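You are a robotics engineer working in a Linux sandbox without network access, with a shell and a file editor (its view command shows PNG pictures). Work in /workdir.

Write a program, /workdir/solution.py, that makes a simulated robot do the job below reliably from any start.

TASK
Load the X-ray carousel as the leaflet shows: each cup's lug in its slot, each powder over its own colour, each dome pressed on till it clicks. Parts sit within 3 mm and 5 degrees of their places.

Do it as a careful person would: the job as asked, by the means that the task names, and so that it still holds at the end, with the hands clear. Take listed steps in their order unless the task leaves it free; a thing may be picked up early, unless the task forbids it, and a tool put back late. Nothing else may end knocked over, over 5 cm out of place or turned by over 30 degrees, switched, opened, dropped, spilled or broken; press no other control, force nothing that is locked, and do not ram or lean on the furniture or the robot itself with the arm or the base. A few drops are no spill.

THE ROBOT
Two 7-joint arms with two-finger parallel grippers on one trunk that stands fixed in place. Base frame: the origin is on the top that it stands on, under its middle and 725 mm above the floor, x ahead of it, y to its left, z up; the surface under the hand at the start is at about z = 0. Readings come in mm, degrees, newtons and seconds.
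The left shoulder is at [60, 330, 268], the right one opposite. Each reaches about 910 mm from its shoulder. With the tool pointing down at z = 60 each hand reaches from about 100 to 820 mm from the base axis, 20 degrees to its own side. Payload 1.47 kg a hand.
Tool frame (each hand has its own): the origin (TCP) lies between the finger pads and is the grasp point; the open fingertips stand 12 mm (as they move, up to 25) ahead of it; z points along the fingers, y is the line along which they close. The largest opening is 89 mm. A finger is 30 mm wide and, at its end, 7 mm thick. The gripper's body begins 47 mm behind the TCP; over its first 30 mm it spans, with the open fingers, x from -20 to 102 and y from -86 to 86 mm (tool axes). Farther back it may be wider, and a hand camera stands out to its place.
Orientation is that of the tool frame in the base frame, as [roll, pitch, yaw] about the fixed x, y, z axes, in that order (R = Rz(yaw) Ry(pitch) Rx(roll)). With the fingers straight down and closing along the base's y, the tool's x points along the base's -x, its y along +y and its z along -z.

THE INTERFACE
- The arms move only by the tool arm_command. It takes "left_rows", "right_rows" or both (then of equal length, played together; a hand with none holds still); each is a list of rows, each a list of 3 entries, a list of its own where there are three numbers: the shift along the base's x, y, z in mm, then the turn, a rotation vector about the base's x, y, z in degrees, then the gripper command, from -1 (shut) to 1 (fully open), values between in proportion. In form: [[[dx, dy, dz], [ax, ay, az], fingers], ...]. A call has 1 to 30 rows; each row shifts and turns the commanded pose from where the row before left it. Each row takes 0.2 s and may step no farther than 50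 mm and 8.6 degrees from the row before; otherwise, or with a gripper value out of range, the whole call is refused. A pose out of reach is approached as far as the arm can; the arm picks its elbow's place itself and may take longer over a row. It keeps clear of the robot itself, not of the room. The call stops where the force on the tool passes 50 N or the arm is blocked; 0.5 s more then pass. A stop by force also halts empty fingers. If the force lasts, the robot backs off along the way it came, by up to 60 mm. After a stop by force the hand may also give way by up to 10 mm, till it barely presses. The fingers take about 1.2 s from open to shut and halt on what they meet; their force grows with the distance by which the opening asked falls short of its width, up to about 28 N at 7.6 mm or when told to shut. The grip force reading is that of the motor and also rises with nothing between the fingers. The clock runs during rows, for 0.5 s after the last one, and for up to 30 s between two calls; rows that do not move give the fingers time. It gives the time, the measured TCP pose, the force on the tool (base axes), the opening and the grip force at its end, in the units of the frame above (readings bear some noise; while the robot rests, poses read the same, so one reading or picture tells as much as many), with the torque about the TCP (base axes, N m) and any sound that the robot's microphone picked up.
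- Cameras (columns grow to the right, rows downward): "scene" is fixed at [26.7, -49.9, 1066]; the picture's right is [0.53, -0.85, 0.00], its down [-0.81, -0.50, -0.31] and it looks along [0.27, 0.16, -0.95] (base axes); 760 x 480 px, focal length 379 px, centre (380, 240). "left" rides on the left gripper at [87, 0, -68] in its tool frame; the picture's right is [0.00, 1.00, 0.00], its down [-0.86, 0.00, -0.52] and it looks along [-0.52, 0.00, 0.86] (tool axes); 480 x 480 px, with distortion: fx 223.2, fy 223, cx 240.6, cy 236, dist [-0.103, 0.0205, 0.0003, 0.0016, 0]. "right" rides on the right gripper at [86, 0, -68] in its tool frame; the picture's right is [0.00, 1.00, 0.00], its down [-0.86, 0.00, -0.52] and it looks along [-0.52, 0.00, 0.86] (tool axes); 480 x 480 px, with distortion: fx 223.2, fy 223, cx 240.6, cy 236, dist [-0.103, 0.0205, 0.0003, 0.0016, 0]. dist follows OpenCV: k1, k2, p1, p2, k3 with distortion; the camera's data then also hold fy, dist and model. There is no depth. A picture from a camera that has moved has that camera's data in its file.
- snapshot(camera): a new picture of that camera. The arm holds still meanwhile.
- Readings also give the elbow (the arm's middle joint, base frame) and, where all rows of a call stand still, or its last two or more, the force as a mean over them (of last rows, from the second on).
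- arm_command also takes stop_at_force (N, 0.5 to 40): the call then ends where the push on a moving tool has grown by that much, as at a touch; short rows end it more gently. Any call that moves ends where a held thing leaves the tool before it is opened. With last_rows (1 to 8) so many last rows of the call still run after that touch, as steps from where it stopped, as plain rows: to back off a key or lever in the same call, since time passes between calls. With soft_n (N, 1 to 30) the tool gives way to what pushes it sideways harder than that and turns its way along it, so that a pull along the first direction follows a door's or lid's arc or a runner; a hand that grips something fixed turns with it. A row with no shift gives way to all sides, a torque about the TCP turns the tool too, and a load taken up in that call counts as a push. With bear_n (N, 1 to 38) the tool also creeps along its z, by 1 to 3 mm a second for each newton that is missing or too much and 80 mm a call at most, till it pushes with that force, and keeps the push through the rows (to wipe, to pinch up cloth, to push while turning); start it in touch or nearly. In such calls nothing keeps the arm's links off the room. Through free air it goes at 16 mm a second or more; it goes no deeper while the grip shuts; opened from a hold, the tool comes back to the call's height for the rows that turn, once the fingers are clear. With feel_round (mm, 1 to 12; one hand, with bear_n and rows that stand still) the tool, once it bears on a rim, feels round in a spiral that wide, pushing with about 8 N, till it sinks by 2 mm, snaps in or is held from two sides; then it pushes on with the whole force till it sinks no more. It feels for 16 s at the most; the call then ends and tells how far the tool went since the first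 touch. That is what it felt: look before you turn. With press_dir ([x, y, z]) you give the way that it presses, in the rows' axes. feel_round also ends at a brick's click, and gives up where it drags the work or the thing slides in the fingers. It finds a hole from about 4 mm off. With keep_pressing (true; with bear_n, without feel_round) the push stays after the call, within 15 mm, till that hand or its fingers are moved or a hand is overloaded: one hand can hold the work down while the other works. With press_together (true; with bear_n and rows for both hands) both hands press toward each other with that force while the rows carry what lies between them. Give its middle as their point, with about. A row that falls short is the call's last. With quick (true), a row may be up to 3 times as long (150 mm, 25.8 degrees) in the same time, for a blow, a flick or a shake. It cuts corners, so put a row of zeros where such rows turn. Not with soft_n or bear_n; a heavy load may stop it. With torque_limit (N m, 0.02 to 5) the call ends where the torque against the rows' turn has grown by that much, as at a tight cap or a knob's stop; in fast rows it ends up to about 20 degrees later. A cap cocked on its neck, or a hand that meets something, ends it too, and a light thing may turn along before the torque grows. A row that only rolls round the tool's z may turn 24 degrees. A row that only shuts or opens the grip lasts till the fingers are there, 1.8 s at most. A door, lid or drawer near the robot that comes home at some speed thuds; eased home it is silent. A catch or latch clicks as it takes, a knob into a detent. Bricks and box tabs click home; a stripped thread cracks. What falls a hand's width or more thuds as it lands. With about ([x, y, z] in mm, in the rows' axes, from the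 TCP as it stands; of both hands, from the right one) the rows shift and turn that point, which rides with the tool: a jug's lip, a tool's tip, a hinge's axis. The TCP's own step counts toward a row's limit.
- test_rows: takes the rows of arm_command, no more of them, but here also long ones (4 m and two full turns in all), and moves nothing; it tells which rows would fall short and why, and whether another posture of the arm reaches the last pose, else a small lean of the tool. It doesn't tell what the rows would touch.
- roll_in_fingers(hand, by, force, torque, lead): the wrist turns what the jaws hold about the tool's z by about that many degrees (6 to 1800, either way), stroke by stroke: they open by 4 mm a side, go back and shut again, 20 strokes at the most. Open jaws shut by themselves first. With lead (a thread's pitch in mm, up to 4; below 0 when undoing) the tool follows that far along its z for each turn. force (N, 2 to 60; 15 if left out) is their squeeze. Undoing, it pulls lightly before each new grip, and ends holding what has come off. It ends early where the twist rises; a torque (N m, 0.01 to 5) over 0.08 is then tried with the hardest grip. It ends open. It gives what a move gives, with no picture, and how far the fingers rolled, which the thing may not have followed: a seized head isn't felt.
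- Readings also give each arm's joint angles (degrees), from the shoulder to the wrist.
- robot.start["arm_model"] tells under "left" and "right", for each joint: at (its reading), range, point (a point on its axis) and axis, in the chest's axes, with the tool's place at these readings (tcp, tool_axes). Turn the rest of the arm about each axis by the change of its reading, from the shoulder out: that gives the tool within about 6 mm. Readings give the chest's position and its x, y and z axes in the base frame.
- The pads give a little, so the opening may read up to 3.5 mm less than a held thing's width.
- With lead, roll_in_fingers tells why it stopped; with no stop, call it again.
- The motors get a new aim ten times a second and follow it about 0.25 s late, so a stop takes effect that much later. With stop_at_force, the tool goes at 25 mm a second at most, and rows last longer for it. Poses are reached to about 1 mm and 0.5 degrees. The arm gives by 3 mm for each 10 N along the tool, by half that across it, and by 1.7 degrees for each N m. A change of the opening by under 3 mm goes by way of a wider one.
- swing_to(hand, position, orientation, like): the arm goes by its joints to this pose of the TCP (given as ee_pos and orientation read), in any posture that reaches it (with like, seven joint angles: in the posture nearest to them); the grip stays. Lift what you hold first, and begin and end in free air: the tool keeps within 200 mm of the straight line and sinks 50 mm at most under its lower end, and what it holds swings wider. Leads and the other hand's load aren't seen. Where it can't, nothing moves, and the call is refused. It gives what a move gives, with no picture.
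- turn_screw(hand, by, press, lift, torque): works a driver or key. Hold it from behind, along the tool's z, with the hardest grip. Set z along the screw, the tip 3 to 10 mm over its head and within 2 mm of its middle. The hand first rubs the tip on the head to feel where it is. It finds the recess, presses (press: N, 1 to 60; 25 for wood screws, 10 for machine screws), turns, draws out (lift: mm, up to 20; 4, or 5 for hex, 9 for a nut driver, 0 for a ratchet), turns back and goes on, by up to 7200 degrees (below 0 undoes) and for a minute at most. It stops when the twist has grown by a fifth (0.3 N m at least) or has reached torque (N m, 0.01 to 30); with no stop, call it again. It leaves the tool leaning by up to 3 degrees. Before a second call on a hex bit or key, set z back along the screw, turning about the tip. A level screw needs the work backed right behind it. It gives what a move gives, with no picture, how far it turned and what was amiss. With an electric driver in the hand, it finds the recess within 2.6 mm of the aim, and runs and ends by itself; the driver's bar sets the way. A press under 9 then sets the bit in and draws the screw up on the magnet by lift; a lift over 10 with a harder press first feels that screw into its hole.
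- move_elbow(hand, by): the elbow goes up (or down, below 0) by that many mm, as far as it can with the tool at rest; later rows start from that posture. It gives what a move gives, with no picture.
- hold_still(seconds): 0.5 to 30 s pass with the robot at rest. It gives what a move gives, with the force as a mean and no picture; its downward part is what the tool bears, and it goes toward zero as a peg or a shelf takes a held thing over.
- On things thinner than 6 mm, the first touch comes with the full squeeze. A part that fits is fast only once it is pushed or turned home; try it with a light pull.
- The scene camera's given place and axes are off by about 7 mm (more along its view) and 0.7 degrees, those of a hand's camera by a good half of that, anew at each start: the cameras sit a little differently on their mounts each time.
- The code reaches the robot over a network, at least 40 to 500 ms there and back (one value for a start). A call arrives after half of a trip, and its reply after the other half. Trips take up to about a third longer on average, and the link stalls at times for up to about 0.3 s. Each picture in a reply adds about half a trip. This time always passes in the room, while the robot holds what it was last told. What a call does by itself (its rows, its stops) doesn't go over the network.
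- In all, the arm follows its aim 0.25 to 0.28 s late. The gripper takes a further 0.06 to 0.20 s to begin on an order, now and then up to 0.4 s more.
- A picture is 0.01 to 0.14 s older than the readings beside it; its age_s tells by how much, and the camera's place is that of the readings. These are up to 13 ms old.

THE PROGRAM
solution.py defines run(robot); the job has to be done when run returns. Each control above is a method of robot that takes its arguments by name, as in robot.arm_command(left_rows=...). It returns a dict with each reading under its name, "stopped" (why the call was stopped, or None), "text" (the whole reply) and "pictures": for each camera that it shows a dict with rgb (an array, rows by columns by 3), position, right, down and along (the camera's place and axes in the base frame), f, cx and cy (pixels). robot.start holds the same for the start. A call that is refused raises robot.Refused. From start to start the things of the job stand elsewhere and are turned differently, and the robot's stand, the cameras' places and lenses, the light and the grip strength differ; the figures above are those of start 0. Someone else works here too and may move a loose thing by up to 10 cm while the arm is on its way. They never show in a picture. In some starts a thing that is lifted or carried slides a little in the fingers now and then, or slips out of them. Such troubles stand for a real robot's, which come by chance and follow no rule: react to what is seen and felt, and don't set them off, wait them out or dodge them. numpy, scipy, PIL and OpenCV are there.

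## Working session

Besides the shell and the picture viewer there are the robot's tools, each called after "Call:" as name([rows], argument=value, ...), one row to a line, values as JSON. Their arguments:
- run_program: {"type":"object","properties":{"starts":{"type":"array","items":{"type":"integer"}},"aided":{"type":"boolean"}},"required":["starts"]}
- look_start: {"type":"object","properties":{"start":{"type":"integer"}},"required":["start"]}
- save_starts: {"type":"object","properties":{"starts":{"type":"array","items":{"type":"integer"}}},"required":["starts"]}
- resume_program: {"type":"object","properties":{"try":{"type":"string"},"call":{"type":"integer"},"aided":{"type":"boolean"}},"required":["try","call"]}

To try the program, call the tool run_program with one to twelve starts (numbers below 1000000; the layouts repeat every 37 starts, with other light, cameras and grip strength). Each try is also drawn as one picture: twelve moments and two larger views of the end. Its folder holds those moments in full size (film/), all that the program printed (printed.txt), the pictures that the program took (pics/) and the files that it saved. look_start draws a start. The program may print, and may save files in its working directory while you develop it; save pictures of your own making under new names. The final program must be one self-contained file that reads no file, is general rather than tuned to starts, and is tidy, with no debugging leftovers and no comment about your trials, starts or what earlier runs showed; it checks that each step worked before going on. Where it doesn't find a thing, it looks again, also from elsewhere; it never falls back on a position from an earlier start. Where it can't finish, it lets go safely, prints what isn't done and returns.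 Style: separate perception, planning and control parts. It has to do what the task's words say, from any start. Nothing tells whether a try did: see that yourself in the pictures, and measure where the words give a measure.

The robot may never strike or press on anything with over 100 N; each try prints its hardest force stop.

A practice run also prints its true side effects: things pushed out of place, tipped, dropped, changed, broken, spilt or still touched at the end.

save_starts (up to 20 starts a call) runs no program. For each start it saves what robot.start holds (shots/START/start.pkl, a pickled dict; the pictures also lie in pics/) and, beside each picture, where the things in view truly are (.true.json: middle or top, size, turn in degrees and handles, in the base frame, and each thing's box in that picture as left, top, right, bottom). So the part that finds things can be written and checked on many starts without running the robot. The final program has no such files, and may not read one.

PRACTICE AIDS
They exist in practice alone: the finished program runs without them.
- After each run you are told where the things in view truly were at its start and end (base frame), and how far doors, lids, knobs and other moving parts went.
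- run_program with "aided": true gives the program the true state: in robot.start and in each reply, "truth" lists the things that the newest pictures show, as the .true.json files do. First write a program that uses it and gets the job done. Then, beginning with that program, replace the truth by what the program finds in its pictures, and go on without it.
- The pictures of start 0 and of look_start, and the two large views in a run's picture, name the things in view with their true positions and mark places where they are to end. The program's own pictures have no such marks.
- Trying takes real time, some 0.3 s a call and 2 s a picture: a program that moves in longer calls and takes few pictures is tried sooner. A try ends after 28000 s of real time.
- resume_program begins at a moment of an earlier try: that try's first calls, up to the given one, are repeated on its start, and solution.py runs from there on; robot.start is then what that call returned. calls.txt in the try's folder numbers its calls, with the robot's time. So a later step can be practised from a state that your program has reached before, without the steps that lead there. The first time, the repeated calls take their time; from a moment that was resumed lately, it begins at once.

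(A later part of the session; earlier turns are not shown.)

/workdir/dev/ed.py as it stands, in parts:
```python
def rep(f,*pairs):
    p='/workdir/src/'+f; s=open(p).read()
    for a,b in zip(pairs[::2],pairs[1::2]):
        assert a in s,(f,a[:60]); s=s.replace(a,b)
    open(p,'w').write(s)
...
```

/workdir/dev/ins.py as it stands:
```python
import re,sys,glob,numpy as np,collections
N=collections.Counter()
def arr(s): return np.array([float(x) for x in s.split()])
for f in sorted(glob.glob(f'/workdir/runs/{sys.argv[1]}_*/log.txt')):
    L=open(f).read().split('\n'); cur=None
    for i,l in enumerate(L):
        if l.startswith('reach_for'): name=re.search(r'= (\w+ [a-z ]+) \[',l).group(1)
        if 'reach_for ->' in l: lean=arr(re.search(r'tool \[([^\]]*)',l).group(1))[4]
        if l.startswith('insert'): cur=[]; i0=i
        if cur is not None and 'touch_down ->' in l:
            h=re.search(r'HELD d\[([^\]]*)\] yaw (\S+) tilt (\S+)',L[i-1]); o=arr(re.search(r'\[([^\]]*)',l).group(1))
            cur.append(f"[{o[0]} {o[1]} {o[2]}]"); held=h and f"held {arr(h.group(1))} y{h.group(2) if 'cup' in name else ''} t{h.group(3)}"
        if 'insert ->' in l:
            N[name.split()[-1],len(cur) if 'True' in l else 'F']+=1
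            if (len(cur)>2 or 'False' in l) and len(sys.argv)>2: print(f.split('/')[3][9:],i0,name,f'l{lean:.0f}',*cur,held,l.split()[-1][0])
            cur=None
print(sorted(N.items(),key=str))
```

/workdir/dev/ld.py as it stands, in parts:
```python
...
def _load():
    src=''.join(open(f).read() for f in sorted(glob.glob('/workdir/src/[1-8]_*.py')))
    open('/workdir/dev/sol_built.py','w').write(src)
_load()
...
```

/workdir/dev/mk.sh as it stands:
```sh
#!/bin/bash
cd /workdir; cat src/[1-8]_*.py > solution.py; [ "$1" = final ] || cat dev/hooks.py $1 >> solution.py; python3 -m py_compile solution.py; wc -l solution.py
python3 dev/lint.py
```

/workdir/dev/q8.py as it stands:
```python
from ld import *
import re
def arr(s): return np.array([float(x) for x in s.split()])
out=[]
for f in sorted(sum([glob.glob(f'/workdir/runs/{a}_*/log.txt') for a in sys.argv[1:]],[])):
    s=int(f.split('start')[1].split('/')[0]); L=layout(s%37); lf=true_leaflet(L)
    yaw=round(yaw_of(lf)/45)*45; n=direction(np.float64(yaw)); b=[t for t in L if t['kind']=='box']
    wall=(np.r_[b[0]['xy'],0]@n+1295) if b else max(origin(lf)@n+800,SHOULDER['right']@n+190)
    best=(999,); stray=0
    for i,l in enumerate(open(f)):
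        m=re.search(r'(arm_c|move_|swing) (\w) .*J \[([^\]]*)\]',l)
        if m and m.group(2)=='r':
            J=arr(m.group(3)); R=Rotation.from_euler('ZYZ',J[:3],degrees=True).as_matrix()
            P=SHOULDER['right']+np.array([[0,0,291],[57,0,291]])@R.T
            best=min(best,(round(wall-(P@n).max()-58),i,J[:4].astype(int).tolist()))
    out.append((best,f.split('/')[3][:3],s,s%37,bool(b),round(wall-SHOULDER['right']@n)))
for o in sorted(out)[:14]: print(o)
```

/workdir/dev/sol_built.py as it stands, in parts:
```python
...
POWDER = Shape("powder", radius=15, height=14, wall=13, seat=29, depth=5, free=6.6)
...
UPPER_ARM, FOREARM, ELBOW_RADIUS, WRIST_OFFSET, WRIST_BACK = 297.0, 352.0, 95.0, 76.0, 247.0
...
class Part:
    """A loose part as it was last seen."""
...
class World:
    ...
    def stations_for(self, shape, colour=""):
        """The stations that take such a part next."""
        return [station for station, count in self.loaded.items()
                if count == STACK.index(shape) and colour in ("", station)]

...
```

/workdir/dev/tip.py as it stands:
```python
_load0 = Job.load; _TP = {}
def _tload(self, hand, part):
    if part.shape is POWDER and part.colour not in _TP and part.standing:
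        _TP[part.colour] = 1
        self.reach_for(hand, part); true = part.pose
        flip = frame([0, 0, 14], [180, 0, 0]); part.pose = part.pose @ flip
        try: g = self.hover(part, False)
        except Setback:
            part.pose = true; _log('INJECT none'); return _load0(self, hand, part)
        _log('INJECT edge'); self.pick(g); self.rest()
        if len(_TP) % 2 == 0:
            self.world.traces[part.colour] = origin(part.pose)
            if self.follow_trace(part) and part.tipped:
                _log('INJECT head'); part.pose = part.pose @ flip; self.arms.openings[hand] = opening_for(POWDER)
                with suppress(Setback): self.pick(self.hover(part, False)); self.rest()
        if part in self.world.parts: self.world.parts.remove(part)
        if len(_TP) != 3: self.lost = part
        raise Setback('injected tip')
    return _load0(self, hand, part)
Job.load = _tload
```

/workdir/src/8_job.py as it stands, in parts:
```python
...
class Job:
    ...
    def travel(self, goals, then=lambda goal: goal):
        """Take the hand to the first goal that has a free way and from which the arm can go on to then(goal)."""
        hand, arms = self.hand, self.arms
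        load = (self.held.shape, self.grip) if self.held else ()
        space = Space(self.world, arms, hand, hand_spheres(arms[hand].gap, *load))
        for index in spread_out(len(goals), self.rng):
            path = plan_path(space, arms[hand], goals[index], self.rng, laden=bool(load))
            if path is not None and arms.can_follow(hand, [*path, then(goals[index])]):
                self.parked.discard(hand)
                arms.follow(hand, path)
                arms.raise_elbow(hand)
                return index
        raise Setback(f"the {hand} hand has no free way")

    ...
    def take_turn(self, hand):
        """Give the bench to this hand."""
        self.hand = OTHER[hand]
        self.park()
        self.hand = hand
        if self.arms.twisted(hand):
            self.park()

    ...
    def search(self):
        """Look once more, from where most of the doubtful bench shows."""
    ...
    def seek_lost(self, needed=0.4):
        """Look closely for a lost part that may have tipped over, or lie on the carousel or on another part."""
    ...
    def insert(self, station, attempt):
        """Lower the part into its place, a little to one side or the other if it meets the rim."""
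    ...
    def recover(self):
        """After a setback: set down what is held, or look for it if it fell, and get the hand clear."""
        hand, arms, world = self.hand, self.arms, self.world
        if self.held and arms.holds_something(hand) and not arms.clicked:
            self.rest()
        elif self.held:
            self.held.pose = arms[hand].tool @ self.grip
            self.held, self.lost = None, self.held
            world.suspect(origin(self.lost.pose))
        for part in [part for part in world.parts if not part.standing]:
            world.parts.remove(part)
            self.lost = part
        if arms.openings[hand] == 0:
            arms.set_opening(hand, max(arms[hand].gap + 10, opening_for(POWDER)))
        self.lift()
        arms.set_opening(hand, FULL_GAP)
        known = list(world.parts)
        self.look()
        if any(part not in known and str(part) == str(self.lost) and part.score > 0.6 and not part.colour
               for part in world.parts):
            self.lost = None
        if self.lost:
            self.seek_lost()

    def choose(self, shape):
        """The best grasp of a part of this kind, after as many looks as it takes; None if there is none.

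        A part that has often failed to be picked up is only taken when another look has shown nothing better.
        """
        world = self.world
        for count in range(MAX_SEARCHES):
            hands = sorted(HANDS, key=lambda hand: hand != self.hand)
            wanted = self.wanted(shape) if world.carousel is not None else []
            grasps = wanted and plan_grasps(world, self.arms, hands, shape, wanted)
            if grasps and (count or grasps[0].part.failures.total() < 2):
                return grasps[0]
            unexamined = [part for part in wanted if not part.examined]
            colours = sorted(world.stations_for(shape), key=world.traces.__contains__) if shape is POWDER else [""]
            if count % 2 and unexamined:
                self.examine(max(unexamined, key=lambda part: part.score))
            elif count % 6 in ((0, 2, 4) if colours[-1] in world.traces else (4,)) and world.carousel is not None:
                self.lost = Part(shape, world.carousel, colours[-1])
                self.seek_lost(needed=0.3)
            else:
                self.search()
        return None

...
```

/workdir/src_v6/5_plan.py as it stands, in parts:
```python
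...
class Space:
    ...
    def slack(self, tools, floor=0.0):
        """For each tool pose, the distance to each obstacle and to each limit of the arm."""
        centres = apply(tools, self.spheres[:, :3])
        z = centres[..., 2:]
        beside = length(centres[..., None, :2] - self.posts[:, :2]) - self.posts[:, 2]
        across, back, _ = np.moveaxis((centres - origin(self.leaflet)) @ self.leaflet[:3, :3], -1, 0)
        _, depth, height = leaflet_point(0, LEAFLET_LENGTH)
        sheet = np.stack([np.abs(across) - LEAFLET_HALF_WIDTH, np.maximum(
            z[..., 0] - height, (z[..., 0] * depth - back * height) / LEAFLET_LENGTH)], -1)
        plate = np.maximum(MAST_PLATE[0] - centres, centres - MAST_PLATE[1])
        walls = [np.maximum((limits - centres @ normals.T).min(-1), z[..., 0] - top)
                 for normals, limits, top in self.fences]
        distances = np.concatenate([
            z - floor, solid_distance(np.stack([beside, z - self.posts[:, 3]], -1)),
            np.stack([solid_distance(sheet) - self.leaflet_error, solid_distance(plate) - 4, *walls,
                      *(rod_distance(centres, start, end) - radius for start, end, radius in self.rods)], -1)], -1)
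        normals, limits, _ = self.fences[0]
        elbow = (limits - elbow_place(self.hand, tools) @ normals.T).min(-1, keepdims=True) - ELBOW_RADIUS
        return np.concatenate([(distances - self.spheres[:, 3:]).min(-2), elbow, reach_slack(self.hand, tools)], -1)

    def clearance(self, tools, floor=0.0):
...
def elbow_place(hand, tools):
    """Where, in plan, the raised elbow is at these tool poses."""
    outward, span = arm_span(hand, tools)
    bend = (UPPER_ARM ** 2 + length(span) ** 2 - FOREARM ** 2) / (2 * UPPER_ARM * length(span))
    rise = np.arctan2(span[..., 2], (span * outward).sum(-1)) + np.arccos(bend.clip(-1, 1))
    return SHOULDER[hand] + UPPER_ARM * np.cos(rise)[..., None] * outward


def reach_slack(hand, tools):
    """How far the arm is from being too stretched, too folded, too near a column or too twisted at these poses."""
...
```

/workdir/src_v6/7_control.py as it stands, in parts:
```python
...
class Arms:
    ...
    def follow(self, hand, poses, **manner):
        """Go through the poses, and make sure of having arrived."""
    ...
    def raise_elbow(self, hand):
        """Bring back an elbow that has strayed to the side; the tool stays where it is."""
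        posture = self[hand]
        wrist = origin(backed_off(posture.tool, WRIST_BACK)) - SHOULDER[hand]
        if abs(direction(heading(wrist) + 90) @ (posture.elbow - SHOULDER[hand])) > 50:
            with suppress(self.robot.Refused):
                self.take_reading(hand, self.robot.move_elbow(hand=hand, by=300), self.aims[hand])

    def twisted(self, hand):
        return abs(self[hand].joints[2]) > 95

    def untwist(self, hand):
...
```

```bash
cd /workdir; grep -n "forearm on" -B12 -A8 runs/028_start278/log.txt | cut -c1-260 | head -50; echo; grep -n "no free way" -B14 runs/028_start264/log.txt | cut -c1-330 | grep -v TEST | head -30;  grep -n "no free way" -B2 runs/028_start264/log.txt | cut -c1-400 | head -4
```

```text
306-SETBACK in reach_for a red powder is not where it was seen
307-recover right
308-   #254 t556.9 arm_c r n2  [ 325.  -194.9  110.9] [-180.     0.1  -29.9] F [ 0.2  0.5 -0.1] gap 89.0 J [ 44 -24 -18 160 -10  43  65]   
309-   #255 snap 50 right
310-FALLEN 1 red [ 328.6 -200.    15. ] yaw -45.0 tilt 90.0 90 score 0.78 [([328.0, -199.0, 15.0], 90)]
311-reach_for =========== right yellow powder [105.8 -90.6   0. ] yaw 0.0 tilt 0.0 real 438 | d[164,263]e2s9 d[384,540]e2s9 d[397,-38]e1s9 d[434,-160]e1s9 yp[106,-91]e4s8 yp[133,-87]e4s3 c[305,32]e1s5
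312-calibrate right
313-  calibrate -> [ 83.    3.1 -69.8] [331.  187.2   0. ] yaw -52.7 tilt 0.0
314-   #257 t564.4 arm_c r n11  [121.1 -90.6 112.3] [179.9  11.9   0. ] F [-0.2  1.1 -1.4] gap 43.3 J [ 72 -32  -5 166  11  51  61]   
315-   #258 snap 51 right
316-   #260 t568.4 arm_c r n3  [120.9 -89.2 112.4] [179.9  11.9   0. ] F [0.3 0.3 0.2] gap 43.3 J [ 72 -32  -5 166  11  51  61]   
317-  reach_for -> yellow cost 67 [105.2 -89.1   0. ] yaw 0.0 tilt 0.0 tool [244.9  79.5  33.9 -79.5  12. ] | TRUE yellow powder sample err [-0.8 -0.1  0. ] yaw 30.0 tilt 0
318:   #262 t575.4 arm_c r n24  [ 180.5 -113.4   91.4] [178.1 -38.3 130.1] F [0.3 0.4 1.1] gap 43.7 J [ 82 -50 -69 176 -14  37 -91] STOP stopped in row 22 (right hand): the arm was blocked (forearm on something outside); the co  
319:SETBACK in travel stopped in row 22 (right hand): the arm was blocked (forearm on something outside)
320-INJECT none
321-reach_for =========== right yellow powder [105.2 -89.1   0. ] yaw 0.0 tilt 0.0 real 449 | d[164,263]e2s9 d[384,540]e2s9 d[397,-38]e1s9 d[434,-160]e1s9 yp[105,-89]e1s8 c[305,32]e1s5
322-calibrate right
323-  calibrate -> [ 83.    3.1 -69.8] [331.  187.2   0. ] yaw -52.7 tilt 0.0
324-   #264 t579.5 arm_c r n11  [121.6 -89.1 111.7] [-179.9  -11.6  179.9] F [0.8 0.5 0. ] gap 42.9 J [108 -42 -46 165 -22  53 -93]   
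325-   #265 t581.3 move_ r n0  [121.3 -88.9 112.5] [-179.9  -11.6  179.9] F [-1.3  0.4 -0.5] gap 43.6 J [  74  -32   -7  166    9   51 -118]   
326-   #266 snap 52 right
327-   #268 t585.2 arm_c r n3  [121.3 -88.9 112.6] [-179.9  -11.6  179.9] F [-0.2  0.  -0.5] gap 42.9 J [  74  -32   -7  166    9   51 -118]   

346-   #280 snap 53 left
347-FALLEN 1 green [203.   96.9  15. ] yaw -73.0 tilt 90.0 90 score 0.88 [([203.0, 98.0, 15.0], 90)]
360:SETBACK in travel the left hand has no free way
--
383:SETBACK in travel the left hand has no free way
358-   #291 TEST left hand would fall short: row 9, 10, 11, 12, 13, 14, 15 (row 9: the arm would meet the robot's body; short by 3.0 mm and 7.0 degrees; another posture of the arm reaches the last pose)
359-   #292 TEST left hand would fall short: row 10, 11 (row 10: the arm would meet the robot's body; short by 5.0 mm and 6.0 degrees; another posture of the arm reaches the last pose)
360:SETBACK in travel the left hand has no free way
--
```

```bash
cd /workdir; sed -n 335,400p runs/028_start264/log.txt | grep -v TEST | cut -c1-200; python3 - <<'E'
import re,glob,numpy as np
J=[]
for f in glob.glob('/workdir/runs/02[45]_*/log.txt'):
    for l in open(f):
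        m=re.search(r' J \[([-\d ]+)\]',l)
        if m: J.append([int(x) for x in m.group(1).split()])
J=np.array(J); print(np.percentile(J,[0,0.1,1,50,99,99.9,100],axis=0).round())
E
```

```text
   #268 t531.6 move_ l n0  [205.2  79.6  83.9] [-179.9   36.1  -74.9] F [0.3 0.3 0. ] gap 29.9 J [  81   40  -22  104 -175  -73  162]   HELD d[-4.5 -0.2 -6.6] yaw 103 tilt 84
   #269 t536.2 arm_c l n21 {'stop_at_force': 3} [205.3  79.   31.4] [-179.9   36.2  -74.8] F [-0.2  0.   0.5] gap 29.9 J [  95   55  -44  104 -156  -71  144] STOP stopped in row 19 (left hand): the fo
  touch_down -> off [-0.2 -0.5  2.4]
   #270 t537.8 arm_c l n2  [205.3  79.   31.4] [-179.9   36.1  -74.8] F [ 0.8 -0.4  0.1] gap 39.5 J [  95   55  -44  104 -156  -71  144]   HELD d[-2.5 -2.7 -7.5] yaw 90 tilt 90
   #271 t540.0 arm_c l n7  [219.5  28.6 104.3] [179.5  36.  -75.2] F [0.2 0.5 0.3] gap 39.5 J [  94   54  -46   90 -158  -85  146]   
   #272 t542.0 arm_c l n2  [219.4  28.7 104.2] [179.5  36.  -75.2] F [ 0.5  0.  -0.4] gap 88.9 J [  94   54  -46   90 -158  -85  146]   
   #274 t547.1 arm_c l n18  [169.3  96.6 129.6] [ 179.8   -0.1 -179.8] F [ 0.2 -0.3 -0.3] gap 88.9 J [ 166   12 -109  138 -165  -46   47]   
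   #275 t548.2 move_ l n0  [169.4  96.5 129.6] [ 179.8    0.  -179.8] F [ 0.6  0.9 -0.6] gap 88.9 J [ 166   12 -109  138 -165  -46   47]   
   #276 snap 52 left
   #278 t555.5 arm_c l n19  [219.4  68.1  89.9] [-179.8   -0.3  -58.8] F [-0.1  0.1 -0.1] gap 88.9 J [ 127   49  -92  137 -121  -62  118]   
   #279 t557.5 move_ l n0  [219.9  67.7  89.9] [180.    0.  -58.7] F [-0.7 -0.1 -0.1] gap 88.9 J [  89   12  -35  130 -170  -41  169]   
   #280 snap 53 left
FALLEN 1 green [203.   96.9  15. ] yaw -73.0 tilt 90.0 90 score 0.88 [([203.0, 98.0, 15.0], 90)]
SETBACK in travel the left hand has no free way
recover left
   #293 t564.7 arm_c l n3  [219.1  68.7 104.6] [-180.     0.1  -58.6] F [-0.4 -0.4 -0.7] gap 88.9 J [  91   10  -36  129 -172  -43  171]   
   #294 snap 54 left
FALLEN 1 green [202.7  96.9  15. ] yaw -73.0 tilt 90.0 90 score 0.87 [([203.0, 98.0, 15.0], 90)]
seek_lost left
calibrate left
  calibrate -> [ 85.7  -0.2 -67.8] [345.  186.4   0. ] yaw -97.5 tilt 0.0
SETBACK in travel the left hand has no free way
recover left
   #310 snap 55 left
FALLEN 1 green [202.9  96.9  15. ] yaw -75.0 tilt 90.0 90 score 0.87 [([203.0, 98.0, 15.0], 90)]
seek_lost left
calibrate left
  calibrate -> [ 85.7  -0.2 -67.8] [345.  186.4   0. ] yaw -97.5 tilt 0.0
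[[-175.  -66. -165.   47.  -76.    0. -159.]
 [ -91.  -62.  -83.   53.  -62.    5. -158.]
 [ -56.  -50.  -47.   65.  -37.   18. -146.]
 [  19.   -6.    4.  150.    0.   41.    1.]
 [  96.   53.   52.  180.   40.   86.  144.]
 [ 125.   64.  128.  181.   79.   99.  154.]
 [ 152.   89.  151.  181.   88.  126.  158.]]
```

```bash
cd /workdir/dev; cat > x.py <<'E'
import sys; sys.path.insert(0,'/workdir/dev')
from ed import *
rep('7_control.py','''        return abs(self[hand].joints[2]) > 95
''','''        """Whether the upper arm or the forearm has rolled over."""
        return abs(self[hand].joints[2]) > 95 or abs(self[hand].joints[4]) > 110
''')
rep('5_plan.py','''        normals, limits, _ = self.fences[0]
        elbow = (limits - elbow_place(self.hand, tools) @ normals.T).min(-1, keepdims=True) - ELBOW_RADIUS
        return np.concatenate([(distances - self.spheres[:, 3:]).min(-2), elbow, reach_slack(self.hand, tools)], -1)
''','''        return np.concatenate([(distances - self.spheres[:, 3:]).min(-2), self.elbow_room(tools)[..., None],
                               reach_slack(self.hand, tools)], -1)

    def elbow_room(self, tools):
        normals, limits, _ = self.fences[0]
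        return (limits - elbow_place(self.hand, tools) @ normals.T).min(-1) - ELBOW_RADIUS
''')
rep('8_job.py','''                arms.follow(hand, path)
                arms.raise_elbow(hand)
                return index
''','''                near_wall = space.elbow_room(path).min() < 80       # where the elbow must not stray far
                for stretch in np.array_split(path, 1 + near_wall * len(path) // 8):
                    arms.follow(hand, stretch)
                    arms.raise_elbow(hand)
                return index
''','''        if self.lost:
            self.seek_lost()
''','''        if self.lost:
            self.take_turn(hand)
            self.seek_lost()
''','''            colours = sorted(world.stations_for(shape), key=world.traces.__contains__) if shape is POWDER else [""]
''','''            colours = world.stations_for(shape) if shape is POWDER else [""]
            traced = [colour for colour in colours if colour in world.traces]
''','''((0, 2, 4) if colours[-1] in world.traces else (4,))''','((0, 2, 4) if traced else (4,))',
'Part(shape, world.carousel, colours[-1])','Part(shape, world.carousel, str(self.rng.choice(traced or colours)))')
E
python3 x.py; ./mk.sh dev/tip.py
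```

```text
2259 solution.py
long lines: []
```

Call:
run_program(starts=[264,278], aided=true)

```text
start 264: the program ran to its end; ended at 1116 s after 596 calls; force stops 0; side effects: none; picture: runs/029_start264/film.png
truly, at the start (base frame, mm): sample carousel middle [346.0, 186.0, 19.0], turned -142.0 degrees; sample cup middle [320.0, 367.0, 11.0], turned -45.0 degrees; blue powder sample middle [286.0, -3.0, 7.0], turned -134.0 degrees; sample cup middle [188.0, 665.0, 11.0], turned 32.0 degrees; red powder sample middle [375.0, 24.0, 7.0], turned -1.0 degrees; sample cup middle [169.0, 124.0, 11.0], turned 139.0 degrees; sample cup middle [109.0, 474.0, 11.0], turned -4.0 degrees; yellow powder sample middle [379.0, -157.0, 7.0], turned 5.0 degrees; sample dome middle [352.0, 463.0, 12.0], turned -3.0 degrees; sample dome middle [363.0, 638.0, 12.0], turned 70.0 degrees; sample dome middle [455.0, -4.0, 12.0], turned -32.0 degrees; sample dome middle [266.0, -160.0, 12.0], turned 173.0 degrees; leaflet middle [628.0, 144.0, 133.0], turned -96.0 degrees
truly, at the end (base frame, mm): sample carousel middle [346.0, 187.0, 19.0], turned -142.0 degrees; sample cup middle [402.0, 180.0, 23.0], turned -7.0 degrees; blue powder sample middle [399.0, 180.0, 36.0], turned -92.0 degrees; sample cup middle [354.0, 243.0, 23.0], turned 83.0 degrees; red powder sample middle [339.0, 134.0, 36.0], turned -35.0 degrees; sample cup middle [290.0, 194.0, 23.0], turned 173.0 degrees; green powder sample middle [294.0, 194.0, 36.0], turned 77.0 degrees; sample cup middle [339.0, 131.0, 23.0], turned -98.0 degrees; yellow powder sample middle [353.0, 239.0, 36.0], turned 37.0 degrees; sample dome middle [353.0, 239.0, 40.0], turned -1.0 degrees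; sample dome middle [399.0, 180.0, 40.0], turned 72.0 degrees; sample dome middle [339.0, 134.0, 40.0], turned -40.0 degrees; sample dome middle [294.0, 194.0, 40.0], turned 176.0 degrees
Setback: stopped in row 13 (left hand): the held thing left the tool.
Setback: injected tip.
Setback: injected tip.
Setback: injected tip.
Setback: a yellow powder is not where it was seen.
Setback: injected tip.
Setback: stopped in row 5 (left hand): the held thing left the tool.
The carousel is loaded.

start 278: the program ran to its end; ended at 1192 s after 578 calls; force stops 0; side effects: none; picture: runs/029_start278/film.png
truly, at the start (base frame, mm): sample carousel middle [331.0, 187.0, 19.0], turned -97.0 degrees; sample cup middle [282.0, 518.0, 11.0], turned 117.0 degrees; blue powder sample middle [429.0, 52.0, 7.0], turned -13.0 degrees; sample cup middle [209.0, 545.0, 11.0], turned -103.0 degrees; red powder sample middle [380.0, -274.0, 7.0], turned 13.0 degrees; sample cup middle [172.0, 685.0, 11.0], turned 115.0 degrees; green powder sample middle [291.0, 51.0, 7.0], turned 1.0 degrees; sample cup middle [337.0, 382.0, 11.0], turned 19.0 degrees; yellow powder sample middle [106.0, -89.0, 7.0], turned 30.0 degrees; sample dome middle [161.0, 264.0, 12.0], turned 171.0 degrees; sample dome middle [384.0, 538.0, 12.0], turned -99.0 degrees; sample dome middle [397.0, -39.0, 12.0], turned -105.0 degrees; sample dome middle [434.0, -161.0, 12.0], turned -99.0 degrees; leaflet middle [594.0, 131.0, 133.0], turned -88.0 degrees
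truly, at the end (base frame, mm): sample carousel middle [331.0, 187.0, 19.0], turned -97.0 degrees; sample cup middle [296.0, 233.0, 23.0], turned 126.0 degrees; blue powder sample middle [373.0, 220.0, 36.0], turned -122.0 degrees; sample cup middle [286.0, 153.0, 23.0], turned -143.0 degrees; red powder sample middle [364.0, 145.0, 36.0], turned 12.0 degrees; sample cup middle [366.0, 142.0, 23.0], turned -54.0 degrees; green powder sample middle [289.0, 155.0, 36.0], turned -1.0 degrees; sample cup middle [376.0, 222.0, 23.0], turned 36.0 degrees; yellow powder sample middle [299.0, 230.0, 36.0], turned 7.0 degrees; sample dome middle [298.0, 230.0, 40.0], turned 169.0 degrees; sample dome middle [373.0, 220.0, 40.0], turned -111.0 degrees; sample dome middle [363.0, 145.0, 40.0], turned -108.0 degrees; sample dome middle [289.0, 155.0, 40.0], turned -121.0 degrees
Setback: injected tip.
Setback: injected tip.
Setback: injected tip.
Setback: a red powder is not where it was seen.
Setback: injected tip.
The carousel is loaded.
```

```bash
cd /workdir; for s in 264 278; do echo == $s; grep -E "FALLEN 3|INJECT|SETBACK|LYING|END" runs/029_start$s/log.txt | cut -c1-160; done; python3 dev/ins.py 028; python3 dev/ins.py 029
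```

```text
== 264
SETBACK in travel stopped in row 13 (left hand): the held thing left the tool
INJECT edge
FALLEN 3 red [224.8  70.1  15. ] yaw -60.0 tilt 90.0 90 True [([224.0, 71.0, 15.0], 90)]
FALLEN 3 red [226.5  80.9   7. ] yaw 2.0 tilt 0.0 0 True [([227.0, 81.0, 7.0], 0)]
INJECT edge
FALLEN 3 blue [253.9  25.2  15. ] yaw -30.0 tilt 90.0 90 True [([253.0, 26.0, 15.0], 90)]
INJECT head
LYING 3 blue powder [375.3 213.8  24.7] yaw 5.4 tilt 31.2 score 0.01 | TRUE sample cup err [ 21.8 -25.3  12.7] yaw 83.0 tilt 0
INJECT edge
SETBACK in reach_for a yellow powder is not where it was seen
INJECT edge
FALLEN 3 green [193.1  94.   15. ] yaw -73.0 tilt 90.0 90 True [([193.0, 95.0, 15.0], 90)]
INJECT head
SETBACK in travel the left hand has no free way
FALLEN 3 green [193.2  94.3  15. ] yaw -73.0 tilt 90.0 90 True [([193.0, 95.0, 15.0], 90)]
FALLEN 3 green [201.7 -45.6   7. ] yaw 6.0 tilt 0.0 0 True [([202.0, -46.0, 7.0], 0)]
FALLEN 3 blue [281.7  25.    7. ] yaw 0.0 tilt 0.0 180 True [([281.0, 25.0, 7.0], 180)]
FALLEN 3 blue [302.1  25.1  15. ] yaw 15.0 tilt 90.0 90 True [([301.0, 25.0, 15.0], 90)]
FALLEN 3 blue [318.   25.6   7. ] yaw -10.0 tilt 0.0 0 True [([318.0, 26.0, 7.0], 0)]
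SETBACK in seat stopped in row 5 (left hand): the held thing left the tool
FALLEN 3 blue [317.9  25.8   7. ] yaw -8.0 tilt 0.0 0 True [([318.0, 26.0, 7.0], 0)]
FALLEN 3 yellow [326.9 -75.4  15. ] yaw -32.0 tilt 90.0 90 True [([326.0, -75.0, 15.0], 90)]
FALLEN 3 yellow [319.7 -47.8   7. ] yaw 10.0 tilt 0.0 0 True [([319.0, -48.0, 7.0], 0)]
END real 822.134966135025
== 278
INJECT edge
FALLEN 3 green [299.2  -3.9  15. ] yaw -75.0 tilt 90.0 90 True [([299.0, -3.0, 15.0], 90)]
FALLEN 3 green [274.6 -20.5   7. ] yaw 2.0 tilt 0.0 0 True [([275.0, -20.0, 7.0], 0)]
INJECT edge
FALLEN 3 blue [302.3  26.8  15. ] yaw 17.0 tilt 90.0 90 True [([301.0, 27.0, 15.0], 90)]
INJECT head
LYING 3 blue powder [329.8 198.4  35.7] yaw 2.0 tilt 34.9 score 0.01 
INJECT edge
SETBACK in reach_for a red powder is not where it was seen
INJECT edge
FALLEN 3 yellow [199.6 -96.9  15. ] yaw 77.0 tilt 90.0 90 True []
INJECT head
SETBACK in travel the right hand has no free way
FALLEN 3 yellow [200.  -96.6  15. ] yaw 79.0 tilt 90.0 90 True []
FALLEN 3 yellow [226.9 -80.    7. ] yaw 6.0 tilt 0.0 0 True []
FALLEN 3 red [ 305.1 -148.7   15. ] yaw -30.0 tilt 90.0 90 True []
FALLEN 3 red [ 319.3 -117.5    7. ] yaw -8.0 tilt 0.0 0 True []
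FALLEN 3 blue [307.   30.5   7. ] yaw 0.0 tilt 0.0 180 True []
FALLEN 3 blue [299.5  -1.5  15. ] yaw -15.0 tilt 90.0 90 True [([299.0, -1.0, 15.0], 90)]
FALLEN 3 blue [294.5  -1.9   7. ] yaw -8.0 tilt 0.0 0 True [([295.0, -2.0, 7.0], 0)]
END real 843.4762041568756
[(('cup', 1), 12), (('dome', 1), 3), (('dome', 3), 1), (('powder', 1), 9)]
[(('cup', 1), 8), (('dome', 1), 8), (('powder', 1), 8)]
```

```bash
cd /workdir; dev/mk.sh
```

```text
2239 solution.py
long lines: []
```

Call:
run_program(starts=[314,318,326,302,309,328,312,301,311,315], aided=true)

```text
start 314: the program ran to its end; ended at 475 s after 296 calls; force stops 0; side effects: none; picture: runs/030_start314/film.png
truly, at the start (base frame, mm): sample carousel middle [382.0, 176.0, 19.0], turned 45.0 degrees; sample cup middle [415.0, 512.0, 11.0], turned 180.0 degrees; blue powder sample middle [339.0, 12.0, 7.0], turned 161.0 degrees; sample cup middle [814.0, 334.0, 11.0], turned -134.0 degrees; red powder sample middle [113.0, -51.0, 7.0], turned -67.0 degrees; sample cup middle [572.0, 265.0, 11.0], turned 142.0 degrees; green powder sample middle [288.0, -144.0, 7.0], turned 97.0 degrees; sample cup middle [471.0, 428.0, 11.0], turned 38.0 degrees; yellow powder sample middle [99.0, 106.0, 7.0], turned -18.0 degrees; sample dome middle [645.0, 365.0, 12.0], turned 106.0 degrees; sample dome middle [795.0, 498.0, 12.0], turned 63.0 degrees; sample dome middle [19.0, 167.0, 12.0], turned -47.0 degrees; sample dome middle [289.0, 69.0, 12.0], turned -69.0 degrees; leaflet middle [599.0, -4.0, 133.0], turned -129.0 degrees
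truly, at the end (base frame, mm): sample carousel middle [382.0, 176.0, 19.0], turned 45.0 degrees; sample cup middle [325.0, 176.0, 23.0], turned -179.0 degrees; blue powder sample middle [328.0, 176.0, 36.0], turned 171.0 degrees; sample cup middle [383.0, 119.0, 23.0], turned -90.0 degrees; red powder sample middle [382.0, 229.0, 36.0], turned -66.0 degrees; sample cup middle [382.0, 233.0, 23.0], turned 90.0 degrees; green powder sample middle [435.0, 177.0, 36.0], turned 108.0 degrees; sample cup middle [439.0, 177.0, 23.0], turned 0.0 degrees; yellow powder sample middle [383.0, 123.0, 36.0], turned -8.0 degrees; sample dome middle [435.0, 177.0, 40.0], turned 105.0 degrees; sample dome middle [382.0, 229.0, 40.0], turned 84.0 degrees; sample dome middle [383.0, 123.0, 40.0], turned -16.0 degrees; sample dome middle [329.0, 176.0, 40.0], turned -69.0 degrees; leaflet middle [599.0, -4.0, 133.0], turned -129.0 degrees
Setback: a cup is not where it was seen.
Setback: a cup is not where it was seen.
Setback: a cup is not where it was seen.
The carousel is loaded.

start 318: the program ran to its end; ended at 605 s after 305 calls; force stops 0; side effects: none; picture: runs/030_start318/film.png
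truly, at the start (base frame, mm): sample carousel middle [331.0, 197.0, 19.0], turned -58.0 degrees; sample cup middle [413.0, 464.0, 11.0], turned 109.0 degrees; blue powder sample middle [107.0, 139.0, 7.0], turned 140.0 degrees; sample cup middle [554.0, 349.0, 11.0], turned -122.0 degrees; red powder sample middle [315.0, -220.0, 7.0], turned 89.0 degrees; sample cup middle [493.0, 294.0, 11.0], turned -122.0 degrees; green powder sample middle [269.0, -163.0, 7.0], turned 34.0 degrees; sample cup middle [523.0, 546.0, 11.0], turned -176.0 degrees; yellow powder sample middle [352.0, 5.0, 7.0], turned -53.0 degrees; sample dome middle [820.0, 465.0, 12.0], turned 173.0 degrees; sample dome middle [660.0, 416.0, 12.0], turned 74.0 degrees; sample dome middle [32.0, 93.0, 12.0], turned -78.0 degrees; sample dome middle [256.0, 9.0, 12.0], turned -127.0 degrees; leaflet middle [609.0, 66.0, 133.0], turned -135.0 degrees
truly, at the end (base frame, mm): sample carousel middle [331.0, 197.0, 19.0], turned -58.0 degrees; sample cup middle [344.0, 252.0, 23.0], turned 76.0 degrees; blue powder sample middle [343.0, 248.0, 36.0], turned 147.0 degrees; sample cup middle [386.0, 183.0, 23.0], turned -12.0 degrees; red powder sample middle [382.0, 184.0, 36.0], turned 106.0 degrees; sample cup middle [318.0, 142.0, 23.0], turned -103.0 degrees; green powder sample middle [319.0, 145.0, 36.0], turned 51.0 degrees; sample cup middle [275.0, 209.0, 23.0], turned 168.0 degrees; yellow powder sample middle [279.0, 209.0, 36.0], turned -56.0 degrees; sample dome middle [343.0, 248.0, 40.0], turned -170.0 degrees; sample dome middle [382.0, 184.0, 40.0], turned 71.0 degrees; sample dome middle [278.0, 208.0, 40.0], turned -90.0 degrees; sample dome middle [318.0, 145.0, 40.0],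 turned -119.0 degrees
Setback: stopped in row 7 (left hand): the held thing left the tool.
Setback: stopped in row 5 (left hand): the held thing left the tool.
The carousel is loaded.

start 326: the program ran to its end; ended at 385 s after 228 calls; force stops 0; side effects: none; picture: runs/030_start326/film.png
truly, at the start (base frame, mm): sample carousel middle [243.0, 224.0, 19.0], turned 50.0 degrees; sample cup middle [491.0, 387.0, 11.0], turned -11.0 degrees; sample cup middle [387.0, 352.0, 11.0], turned 133.0 degrees; red powder sample middle [104.0, -62.0, 7.0], turned 79.0 degrees; sample cup middle [711.0, 271.0, 11.0], turned 21.0 degrees; green powder sample middle [155.0, -136.0, 7.0], turned -12.0 degrees; sample cup middle [287.0, 458.0, 11.0], turned 109.0 degrees; yellow powder sample middle [43.0, 155.0, 7.0], turned -33.0 degrees; sample dome middle [513.0, 264.0, 12.0], turned -109.0 degrees; sample dome middle [447.0, 462.0, 12.0], turned 100.0 degrees; sample dome middle [198.0, -30.0, 12.0], turned -117.0 degrees; sample dome middle [292.0, 76.0, 12.0], turned -156.0 degrees; leaflet middle [520.0, 54.0, 133.0], turned -139.0 degrees
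truly, at the end (base frame, mm): sample carousel middle [243.0, 224.0, 19.0], turned 50.0 degrees; sample cup middle [247.0, 168.0, 23.0], turned -84.0 degrees; blue powder sample middle [189.0, 220.0, 36.0], turned -33.0 degrees; sample cup middle [237.0, 281.0, 23.0], turned 95.0 degrees; red powder sample middle [237.0, 276.0, 36.0], turned 115.0 degrees; sample cup middle [185.0, 219.0, 23.0], turned -174.0 degrees; green powder sample middle [296.0, 228.0, 36.0], turned -7.0 degrees; sample cup middle [300.0, 229.0, 23.0], turned 5.0 degrees; yellow powder sample middle [247.0, 172.0, 36.0], turned -28.0 degrees; sample dome middle [237.0, 277.0, 40.0], turned -125.0 degrees; sample dome middle [189.0, 219.0, 40.0], turned 94.0 degrees; sample dome middle [296.0, 228.0, 40.0], turned -92.0 degrees; sample dome middle [247.0, 172.0, 40.0], turned -150.0 degrees; leaflet middle [520.0, 54.0, 133.0], turned -139.0 degrees
The carousel is loaded.

start 302: the program ran to its end; ended at 387 s after 254 calls; force stops 0; side effects: none; picture: runs/030_start302/film.png
truly, at the start (base frame, mm): sample carousel middle [338.0, 237.0, 19.0], turned -102.0 degrees; sample cup middle [305.0, 442.0, 11.0], turned -4.0 degrees; blue powder sample middle [161.0, 326.0, 7.0], turned 89.0 degrees; sample cup middle [503.0, 475.0, 11.0], turned -58.0 degrees; red powder sample middle [97.0, -16.0, 7.0], turned -162.0 degrees; sample cup middle [394.0, 396.0, 11.0], turned -24.0 degrees; green powder sample middle [147.0, 169.0, 7.0], turned 65.0 degrees; sample cup middle [280.0, 545.0, 11.0], turned -103.0 degrees; yellow powder sample middle [336.0, 38.0, 7.0], turned 36.0 degrees; sample dome middle [209.0, 417.0, 12.0], turned -58.0 degrees; sample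 dome middle [338.0, 685.0, 12.0], turned -3.0 degrees; sample dome middle [442.0, -80.0, 12.0], turned -128.0 degrees; sample dome middle [267.0, -145.0, 12.0], turned 179.0 degrees; leaflet middle [591.0, 190.0, 133.0], turned -97.0 degrees
truly, at the end (base frame, mm): sample carousel middle [337.0, 237.0, 19.0], turned -103.0 degrees; sample cup middle [385.0, 268.0, 23.0], turned 32.0 degrees; blue powder sample middle [382.0, 266.0, 36.0], turned 91.0 degrees; sample cup middle [289.0, 207.0, 23.0], turned -148.0 degrees; red powder sample middle [365.0, 193.0, 36.0], turned -168.0 degrees; sample cup middle [367.0, 190.0, 23.0], turned -57.0 degrees; green powder sample middle [292.0, 209.0, 36.0], turned 68.0 degrees; sample cup middle [307.0, 285.0, 23.0], turned 122.0 degrees; yellow powder sample middle [308.0, 282.0, 36.0], turned 18.0 degrees; sample dome middle [309.0, 282.0, 40.0], turned -55.0 degrees; sample dome middle [382.0, 266.0, 40.0], turned -11.0 degrees; sample dome middle [365.0, 193.0, 40.0], turned -126.0 degrees; sample dome middle [292.0, 209.0, 40.0], turned -178.0 degrees
The carousel is loaded.

start 309: the program ran to its end; ended at 534 s after 279 calls; force stops 0; side effects: none; picture: runs/030_start309/film.png
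truly, at the start (base frame, mm): sample carousel middle [234.0, 124.0, 19.0], turned 76.0 degrees; sample cup middle [247.0, 407.0, 11.0], turned -91.0 degrees; blue powder sample middle [318.0, 266.0, 7.0], turned -116.0 degrees; sample cup middle [417.0, 788.0, 11.0], turned 177.0 degrees; red powder sample middle [484.0, 86.0, 7.0], turned 5.0 degrees; sample cup middle [435.0, 650.0, 11.0], turned 91.0 degrees; green powder sample middle [426.0, 104.0, 7.0], turned -102.0 degrees; sample cup middle [352.0, 574.0, 11.0], turned -30.0 degrees; yellow powder sample middle [316.0, -24.0, 7.0], turned 8.0 degrees; sample dome middle [100.0, 559.0, 12.0], turned 92.0 degrees; sample dome middle [330.0, 485.0, 12.0], turned -93.0 degrees; sample dome middle [149.0, -42.0, 12.0], turned 110.0 degrees; sample dome middle [228.0, -107.0, 12.0], turned 118.0 degrees; leaflet middle [629.0, 319.0, 133.0], turned -86.0 degrees
truly, at the end (base frame, mm): sample carousel middle [234.0, 124.0, 19.0], turned 76.0 degrees; sample cup middle [185.0, 95.0, 23.0], turned -149.0 degrees; blue powder sample middle [188.0, 97.0, 36.0], turned -124.0 degrees; sample cup middle [205.0, 173.0, 23.0], turned 121.0 degrees; red powder sample middle [208.0, 170.0, 36.0], turned -3.0 degrees; sample cup middle [282.0, 154.0, 23.0], turned 31.0 degrees; green powder sample middle [279.0, 151.0, 36.0], turned -111.0 degrees; sample cup middle [263.0, 76.0, 23.0], turned -60.0 degrees; yellow powder sample middle [261.0, 80.0, 36.0], turned -2.0 degrees; sample dome middle [207.0, 170.0, 40.0], turned 70.0 degrees; sample dome middle [279.0, 152.0, 40.0], turned -101.0 degrees; sample dome middle [261.0, 79.0, 40.0], turned 110.0 degrees; sample dome middle [188.0, 97.0, 40.0], turned 128.0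 degrees
Setback: a cup is not where it was seen.
Setback: stopped in row 17 (left hand): the held thing left the tool.
The carousel is loaded.

start 328: the program ran to its end; ended at 460 s after 232 calls; force stops 0; side effects: none; picture: runs/030_start328/film.png
truly, at the start (base frame, mm): sample carousel middle [365.0, 186.0, 19.0], turned 138.0 degrees; sample cup middle [511.0, 323.0, 11.0], turned 80.0 degrees; blue powder sample middle [181.0, 125.0, 7.0], turned -107.0 degrees; sample cup middle [235.0, 335.0, 11.0], turned 180.0 degrees; red powder sample middle [275.0, -121.0, 7.0], turned 157.0 degrees; sample cup middle [660.0, 339.0, 11.0], turned 47.0 degrees; green powder sample middle [97.0, 229.0, 7.0], turned -170.0 degrees; sample cup middle [364.0, 457.0, 11.0], turned 76.0 degrees; sample dome middle [521.0, 562.0, 12.0], turned 13.0 degrees; sample dome middle [333.0, 349.0, 12.0], turned 53.0 degrees; sample dome middle [155.0, 273.0, 12.0], turned 154.0 degrees; sample dome middle [136.0, 70.0, 12.0], turned 105.0 degrees; leaflet middle [516.0, -1.0, 133.0], turned -141.0 degrees
truly, at the end (base frame, mm): sample carousel middle [365.0, 186.0, 19.0], turned 136.0 degrees; sample cup middle [364.0, 242.0, 23.0], turned 90.0 degrees; blue powder sample middle [367.0, 133.0, 36.0], turned -96.0 degrees; sample cup middle [309.0, 185.0, 23.0], turned -179.0 degrees; red powder sample middle [313.0, 185.0, 36.0], turned -171.0 degrees; sample cup middle [367.0, 129.0, 23.0], turned -90.0 degrees; green powder sample middle [364.0, 238.0, 36.0], turned -160.0 degrees; sample cup middle [422.0, 187.0, 23.0], turned 1.0 degrees; yellow powder sample middle [419.0, 187.0, 36.0], turned -138.0 degrees; sample dome middle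 [419.0, 187.0, 40.0], turned 4.0 degrees; sample dome middle [364.0, 238.0, 40.0], turned 53.0 degrees; sample dome middle [367.0, 133.0, 40.0], turned 105.0 degrees; sample dome middle [313.0, 185.0, 40.0], turned 97.0 degrees; leaflet middle [516.0, -1.0, 133.0], turned -141.0 degrees
The carousel is loaded.

start 312: the program ran to its end; ended at 633 s after 383 calls; force stops 0; side effects: none; picture: runs/030_start312/film.png
truly, at the start (base frame, mm): sample carousel middle [293.0, 131.0, 19.0], turned -135.0 degrees; sample cup middle [378.0, 263.0, 11.0], turned 130.0 degrees; blue powder sample middle [320.0, -15.0, 7.0], turned 50.0 degrees; sample cup middle [371.0, 403.0, 11.0], turned -27.0 degrees; red powder sample middle [136.0, 46.0, 7.0], turned -42.0 degrees; sample cup middle [162.0, 289.0, 11.0], turned -125.0 degrees; green powder sample middle [44.0, 162.0, 7.0], turned -150.0 degrees; sample cup middle [414.0, 200.0, 11.0], turned -40.0 degrees; sample dome middle [616.0, 438.0, 12.0], turned 128.0 degrees; sample dome middle [553.0, 351.0, 12.0], turned 171.0 degrees; sample dome middle [215.0, -29.0, 12.0], turned -124.0 degrees; sample dome middle [74.0, -56.0, 12.0], turned -164.0 degrees; leaflet middle [549.0, 7.0, 133.0], turned -133.0 degrees
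truly, at the end (base frame, mm): sample carousel middle [290.0, 188.0, 19.0], turned -135.0 degrees; sample cup middle [232.0, 188.0, 23.0], turned -179.0 degrees; blue powder sample middle [342.0, 187.0, 36.0], turned 55.0 degrees; sample cup middle [346.0, 187.0, 23.0], turned 0.0 degrees; red powder sample middle [290.0, 134.0, 36.0], turned -42.0 degrees; sample cup middle [290.0, 244.0, 23.0], turned 91.0 degrees; green powder sample middle [236.0, 188.0, 36.0], turned -150.0 degrees; sample cup middle [289.0, 131.0, 23.0], turned -91.0 degrees; yellow powder sample middle [291.0, 241.0, 36.0], turned -57.0 degrees; sample dome middle [291.0, 241.0, 40.0], turned 128.0 degrees; sample dome middle [343.0, 187.0, 40.0], turned 172.0 degrees; sample dome middle [290.0, 134.0, 40.0], turned -134.0 degrees; sample dome middle [236.0, 188.0, 40.0], turned -152.0 degrees; leaflet middle [549.0, 7.0, 133.0], turned -133.0 degrees
Setback: the views of the carousel do not agree.
Setback: a cup is not where it was seen.
Setback: stopped in row 10 (left hand): the held thing left the tool.
Setback: a yellow powder is not where it was seen.
Setback: stopped in row 16 (left hand): the held thing left the tool.
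The carousel is loaded.

start 301: the program ran to its end; ended at 378 s after 239 calls; force stops 0; side effects: none; picture: runs/030_start301/film.png
truly, at the start (base frame, mm): sample carousel middle [346.0, 186.0, 19.0], turned -142.0 degrees; sample cup middle [320.0, 367.0, 11.0], turned -45.0 degrees; blue powder sample middle [286.0, -3.0, 7.0], turned -134.0 degrees; sample cup middle [188.0, 665.0, 11.0], turned 32.0 degrees; red powder sample middle [375.0, 24.0, 7.0], turned -1.0 degrees; sample cup middle [169.0, 124.0, 11.0], turned 139.0 degrees; green powder sample middle [148.0, -104.0, 7.0], turned 45.0 degrees; sample cup middle [109.0, 474.0, 11.0], turned -4.0 degrees; yellow powder sample middle [379.0, -157.0, 7.0], turned 5.0 degrees; sample dome middle [352.0, 463.0, 12.0], turned -3.0 degrees; sample dome middle [363.0, 638.0, 12.0], turned 70.0 degrees; sample dome middle [455.0, -4.0, 12.0], turned -32.0 degrees; sample dome middle [266.0, -160.0, 12.0], turned 173.0 degrees; leaflet middle [628.0, 144.0, 133.0], turned -96.0 degrees
truly, at the end (base frame, mm): sample carousel middle [346.0, 186.0, 19.0], turned -142.0 degrees; sample cup middle [339.0, 130.0, 23.0], turned -97.0 degrees; blue powder sample middle [398.0, 181.0, 36.0], turned -141.0 degrees; sample cup middle [402.0, 180.0, 23.0], turned -8.0 degrees; red powder sample middle [340.0, 134.0, 36.0], turned -7.0 degrees; sample cup middle [290.0, 193.0, 23.0], turned 173.0 degrees; green powder sample middle [293.0, 193.0, 36.0], turned 52.0 degrees; sample cup middle [353.0, 243.0, 23.0], turned 83.0 degrees; yellow powder sample middle [352.0, 239.0, 36.0], turned -3.0 degrees; sample dome middle [352.0, 239.0, 40.0], turned -10.0 degrees; sample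 dome middle [398.0, 180.0, 40.0], turned 74.0 degrees; sample dome middle [340.0, 134.0, 40.0], turned -28.0 degrees; sample dome middle [294.0, 193.0, 40.0], turned 177.0 degrees
Setback: stopped in row 18 (left hand): the held thing left the tool.
The carousel is loaded.

start 311: the program ran to its end; ended at 374 s after 240 calls; force stops 0; side effects: none; picture: runs/030_start311/film.png
truly, at the start (base frame, mm): sample carousel middle [315.0, 200.0, 19.0], turned -90.0 degrees; sample cup middle [443.0, 564.0, 11.0], turned 107.0 degrees; blue powder sample middle [443.0, 375.0, 7.0], turned -16.0 degrees; sample cup middle [298.0, 370.0, 11.0], turned 88.0 degrees; red powder sample middle [367.0, 37.0, 7.0], turned -38.0 degrees; sample cup middle [453.0, 220.0, 11.0], turned 5.0 degrees; green powder sample middle [355.0, -56.0, 7.0], turned -151.0 degrees; sample cup middle [412.0, 449.0, 11.0], turned -102.0 degrees; yellow powder sample middle [91.0, -150.0, 7.0], turned 32.0 degrees; sample dome middle [170.0, 475.0, 12.0], turned -37.0 degrees; sample dome middle [316.0, 572.0, 12.0], turned 10.0 degrees; sample dome middle [186.0, 3.0, 12.0], turned -127.0 degrees; sample dome middle [251.0, -100.0, 12.0], turned -35.0 degrees; leaflet middle [627.0, 188.0, 133.0], turned -101.0 degrees; box of nitrile gloves middle [700.0, 680.0, 33.0], turned -86.0 degrees
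truly, at the end (base frame, mm): sample carousel middle [315.0, 200.0, 19.0], turned -90.0 degrees; sample cup middle [274.0, 160.0, 23.0], turned -135.0 degrees; blue powder sample middle [353.0, 238.0, 36.0], turned -11.0 degrees; sample cup middle [275.0, 240.0, 23.0], turned 134.0 degrees; red powder sample middle [352.0, 162.0, 36.0], turned -33.0 degrees; sample cup middle [355.0, 240.0, 23.0], turned 44.0 degrees; green powder sample middle [277.0, 163.0, 36.0], turned -145.0 degrees; sample cup middle [355.0, 159.0, 23.0], turned -46.0 degrees; yellow powder sample middle [278.0, 237.0, 36.0], turned 8.0 degrees; sample dome middle [278.0, 238.0, 40.0], turned -41.0 degrees; sample dome middle [352.0, 238.0, 40.0], turned 15.0 degrees; sample dome middle [277.0, 163.0, 40.0], turned -133.0 degrees; sample dome middle [352.0, 162.0, 40.0], turned -39.0 degrees
Setback: a cup is not where it was seen.
Setback: a yellow powder is not where it was seen.
The carousel is loaded.

start 315: the program ran to its end; ended at 442 s after 229 calls; force stops 0; side effects: none; picture: runs/030_start315/film.png
truly, at the start (base frame, mm): sample carousel middle [331.0, 187.0, 19.0], turned -97.0 degrees; sample cup middle [282.0, 518.0, 11.0], turned 117.0 degrees; blue powder sample middle [429.0, 52.0, 7.0], turned -13.0 degrees; sample cup middle [209.0, 545.0, 11.0], turned -103.0 degrees; red powder sample middle [380.0, -274.0, 7.0], turned 13.0 degrees; sample cup middle [172.0, 685.0, 11.0], turned 115.0 degrees; green powder sample middle [291.0, 51.0, 7.0], turned 1.0 degrees; sample cup middle [337.0, 382.0, 11.0], turned 19.0 degrees; yellow powder sample middle [106.0, -89.0, 7.0], turned 30.0 degrees; sample dome middle [161.0, 264.0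, 12.0], turned 171.0 degrees; sample dome middle [384.0, 538.0, 12.0], turned -99.0 degrees; sample dome middle [397.0, -39.0, 12.0], turned -105.0 degrees; sample dome middle [434.0, -161.0, 12.0], turned -99.0 degrees; leaflet middle [594.0, 131.0, 133.0], turned -88.0 degrees
truly, at the end (base frame, mm): sample carousel middle [331.0, 187.0, 19.0], turned -98.0 degrees; sample cup middle [296.0, 232.0, 23.0], turned 127.0 degrees; blue powder sample middle [373.0, 219.0, 36.0], turned -6.0 degrees; sample cup middle [286.0, 153.0, 23.0], turned -143.0 degrees; red powder sample middle [363.0, 145.0, 36.0], turned 21.0 degrees; sample cup middle [365.0, 142.0, 23.0], turned -53.0 degrees; green powder sample middle [289.0, 155.0, 36.0], turned 8.0 degrees; sample cup middle [376.0, 221.0, 23.0], turned 38.0 degrees; yellow powder sample middle [298.0, 229.0, 36.0], turned 37.0 degrees; sample dome middle [299.0, 229.0, 40.0], turned 168.0 degrees; sample dome middle [373.0, 219.0, 40.0], turned -92.0 degrees; sample dome middle [363.0, 145.0, 40.0], turned -108.0 degrees; sample dome middle [289.0, 155.0, 40.0], turned -102.0 degrees
The carousel is loaded.
```

```bash
cd /workdir; ls runs/030_start328; python3 dev/ins.py 030 v | cut -c1-200 | tail -20; cd dev; python3 q8.py 030 | tail -12 | cut -c1-200; cat ../runs/030_start328/printed.txt | tail -5
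```

```text
calls.txt
film
film.png
log.txt
pics
printed.txt
shots.pkl
solution.py
309 297 left dome l-0 [-1.0 -0.6 4.1] [0.6 -0.8 4.7] [-0.0 -0.3 3.3] [0.2 -0.1 4.4] [-0.4 0.8 0.1] held [-0.3  0.3 -0.4] y t0 T
[(('cup', 1), 39), (('cup', 2), 1), (('dome', 1), 35), (('dome', 2), 4), (('dome', 5), 1), (('powder', 1), 38), (('powder', 2), 2)]
((-24, 222, [56, -33, -19, 165]), '030', 318, 22, False, 190)
((-2, 3, [30, -30, -7, 123]), '030', 326, 30, False, 197)
((3, 359, [73, -38, -32, 133]), '030', 312, 16, False, 219)
((21, 3, [8, -31, 2, 134]), '030', 314, 18, False, 198)
((36, 3, [30, -30, -7, 123]), '030', 328, 32, False, 235)
((95, 2, [14, -32, -11, 134]), '030', 309, 13, False, 190)
((153, 3, [24, -29, -6, 134]), '030', 302, 6, False, 268)
((168, 3, [22, -33, -9, 135]), '030', 311, 15, True, 285)
((170, 3, [24, -29, -8, 123]), '030', 315, 19, True, 285)
((224, 2, [-2, -32, -7, 134]), '030', 301, 5, True, 285)
The carousel is loaded.
```

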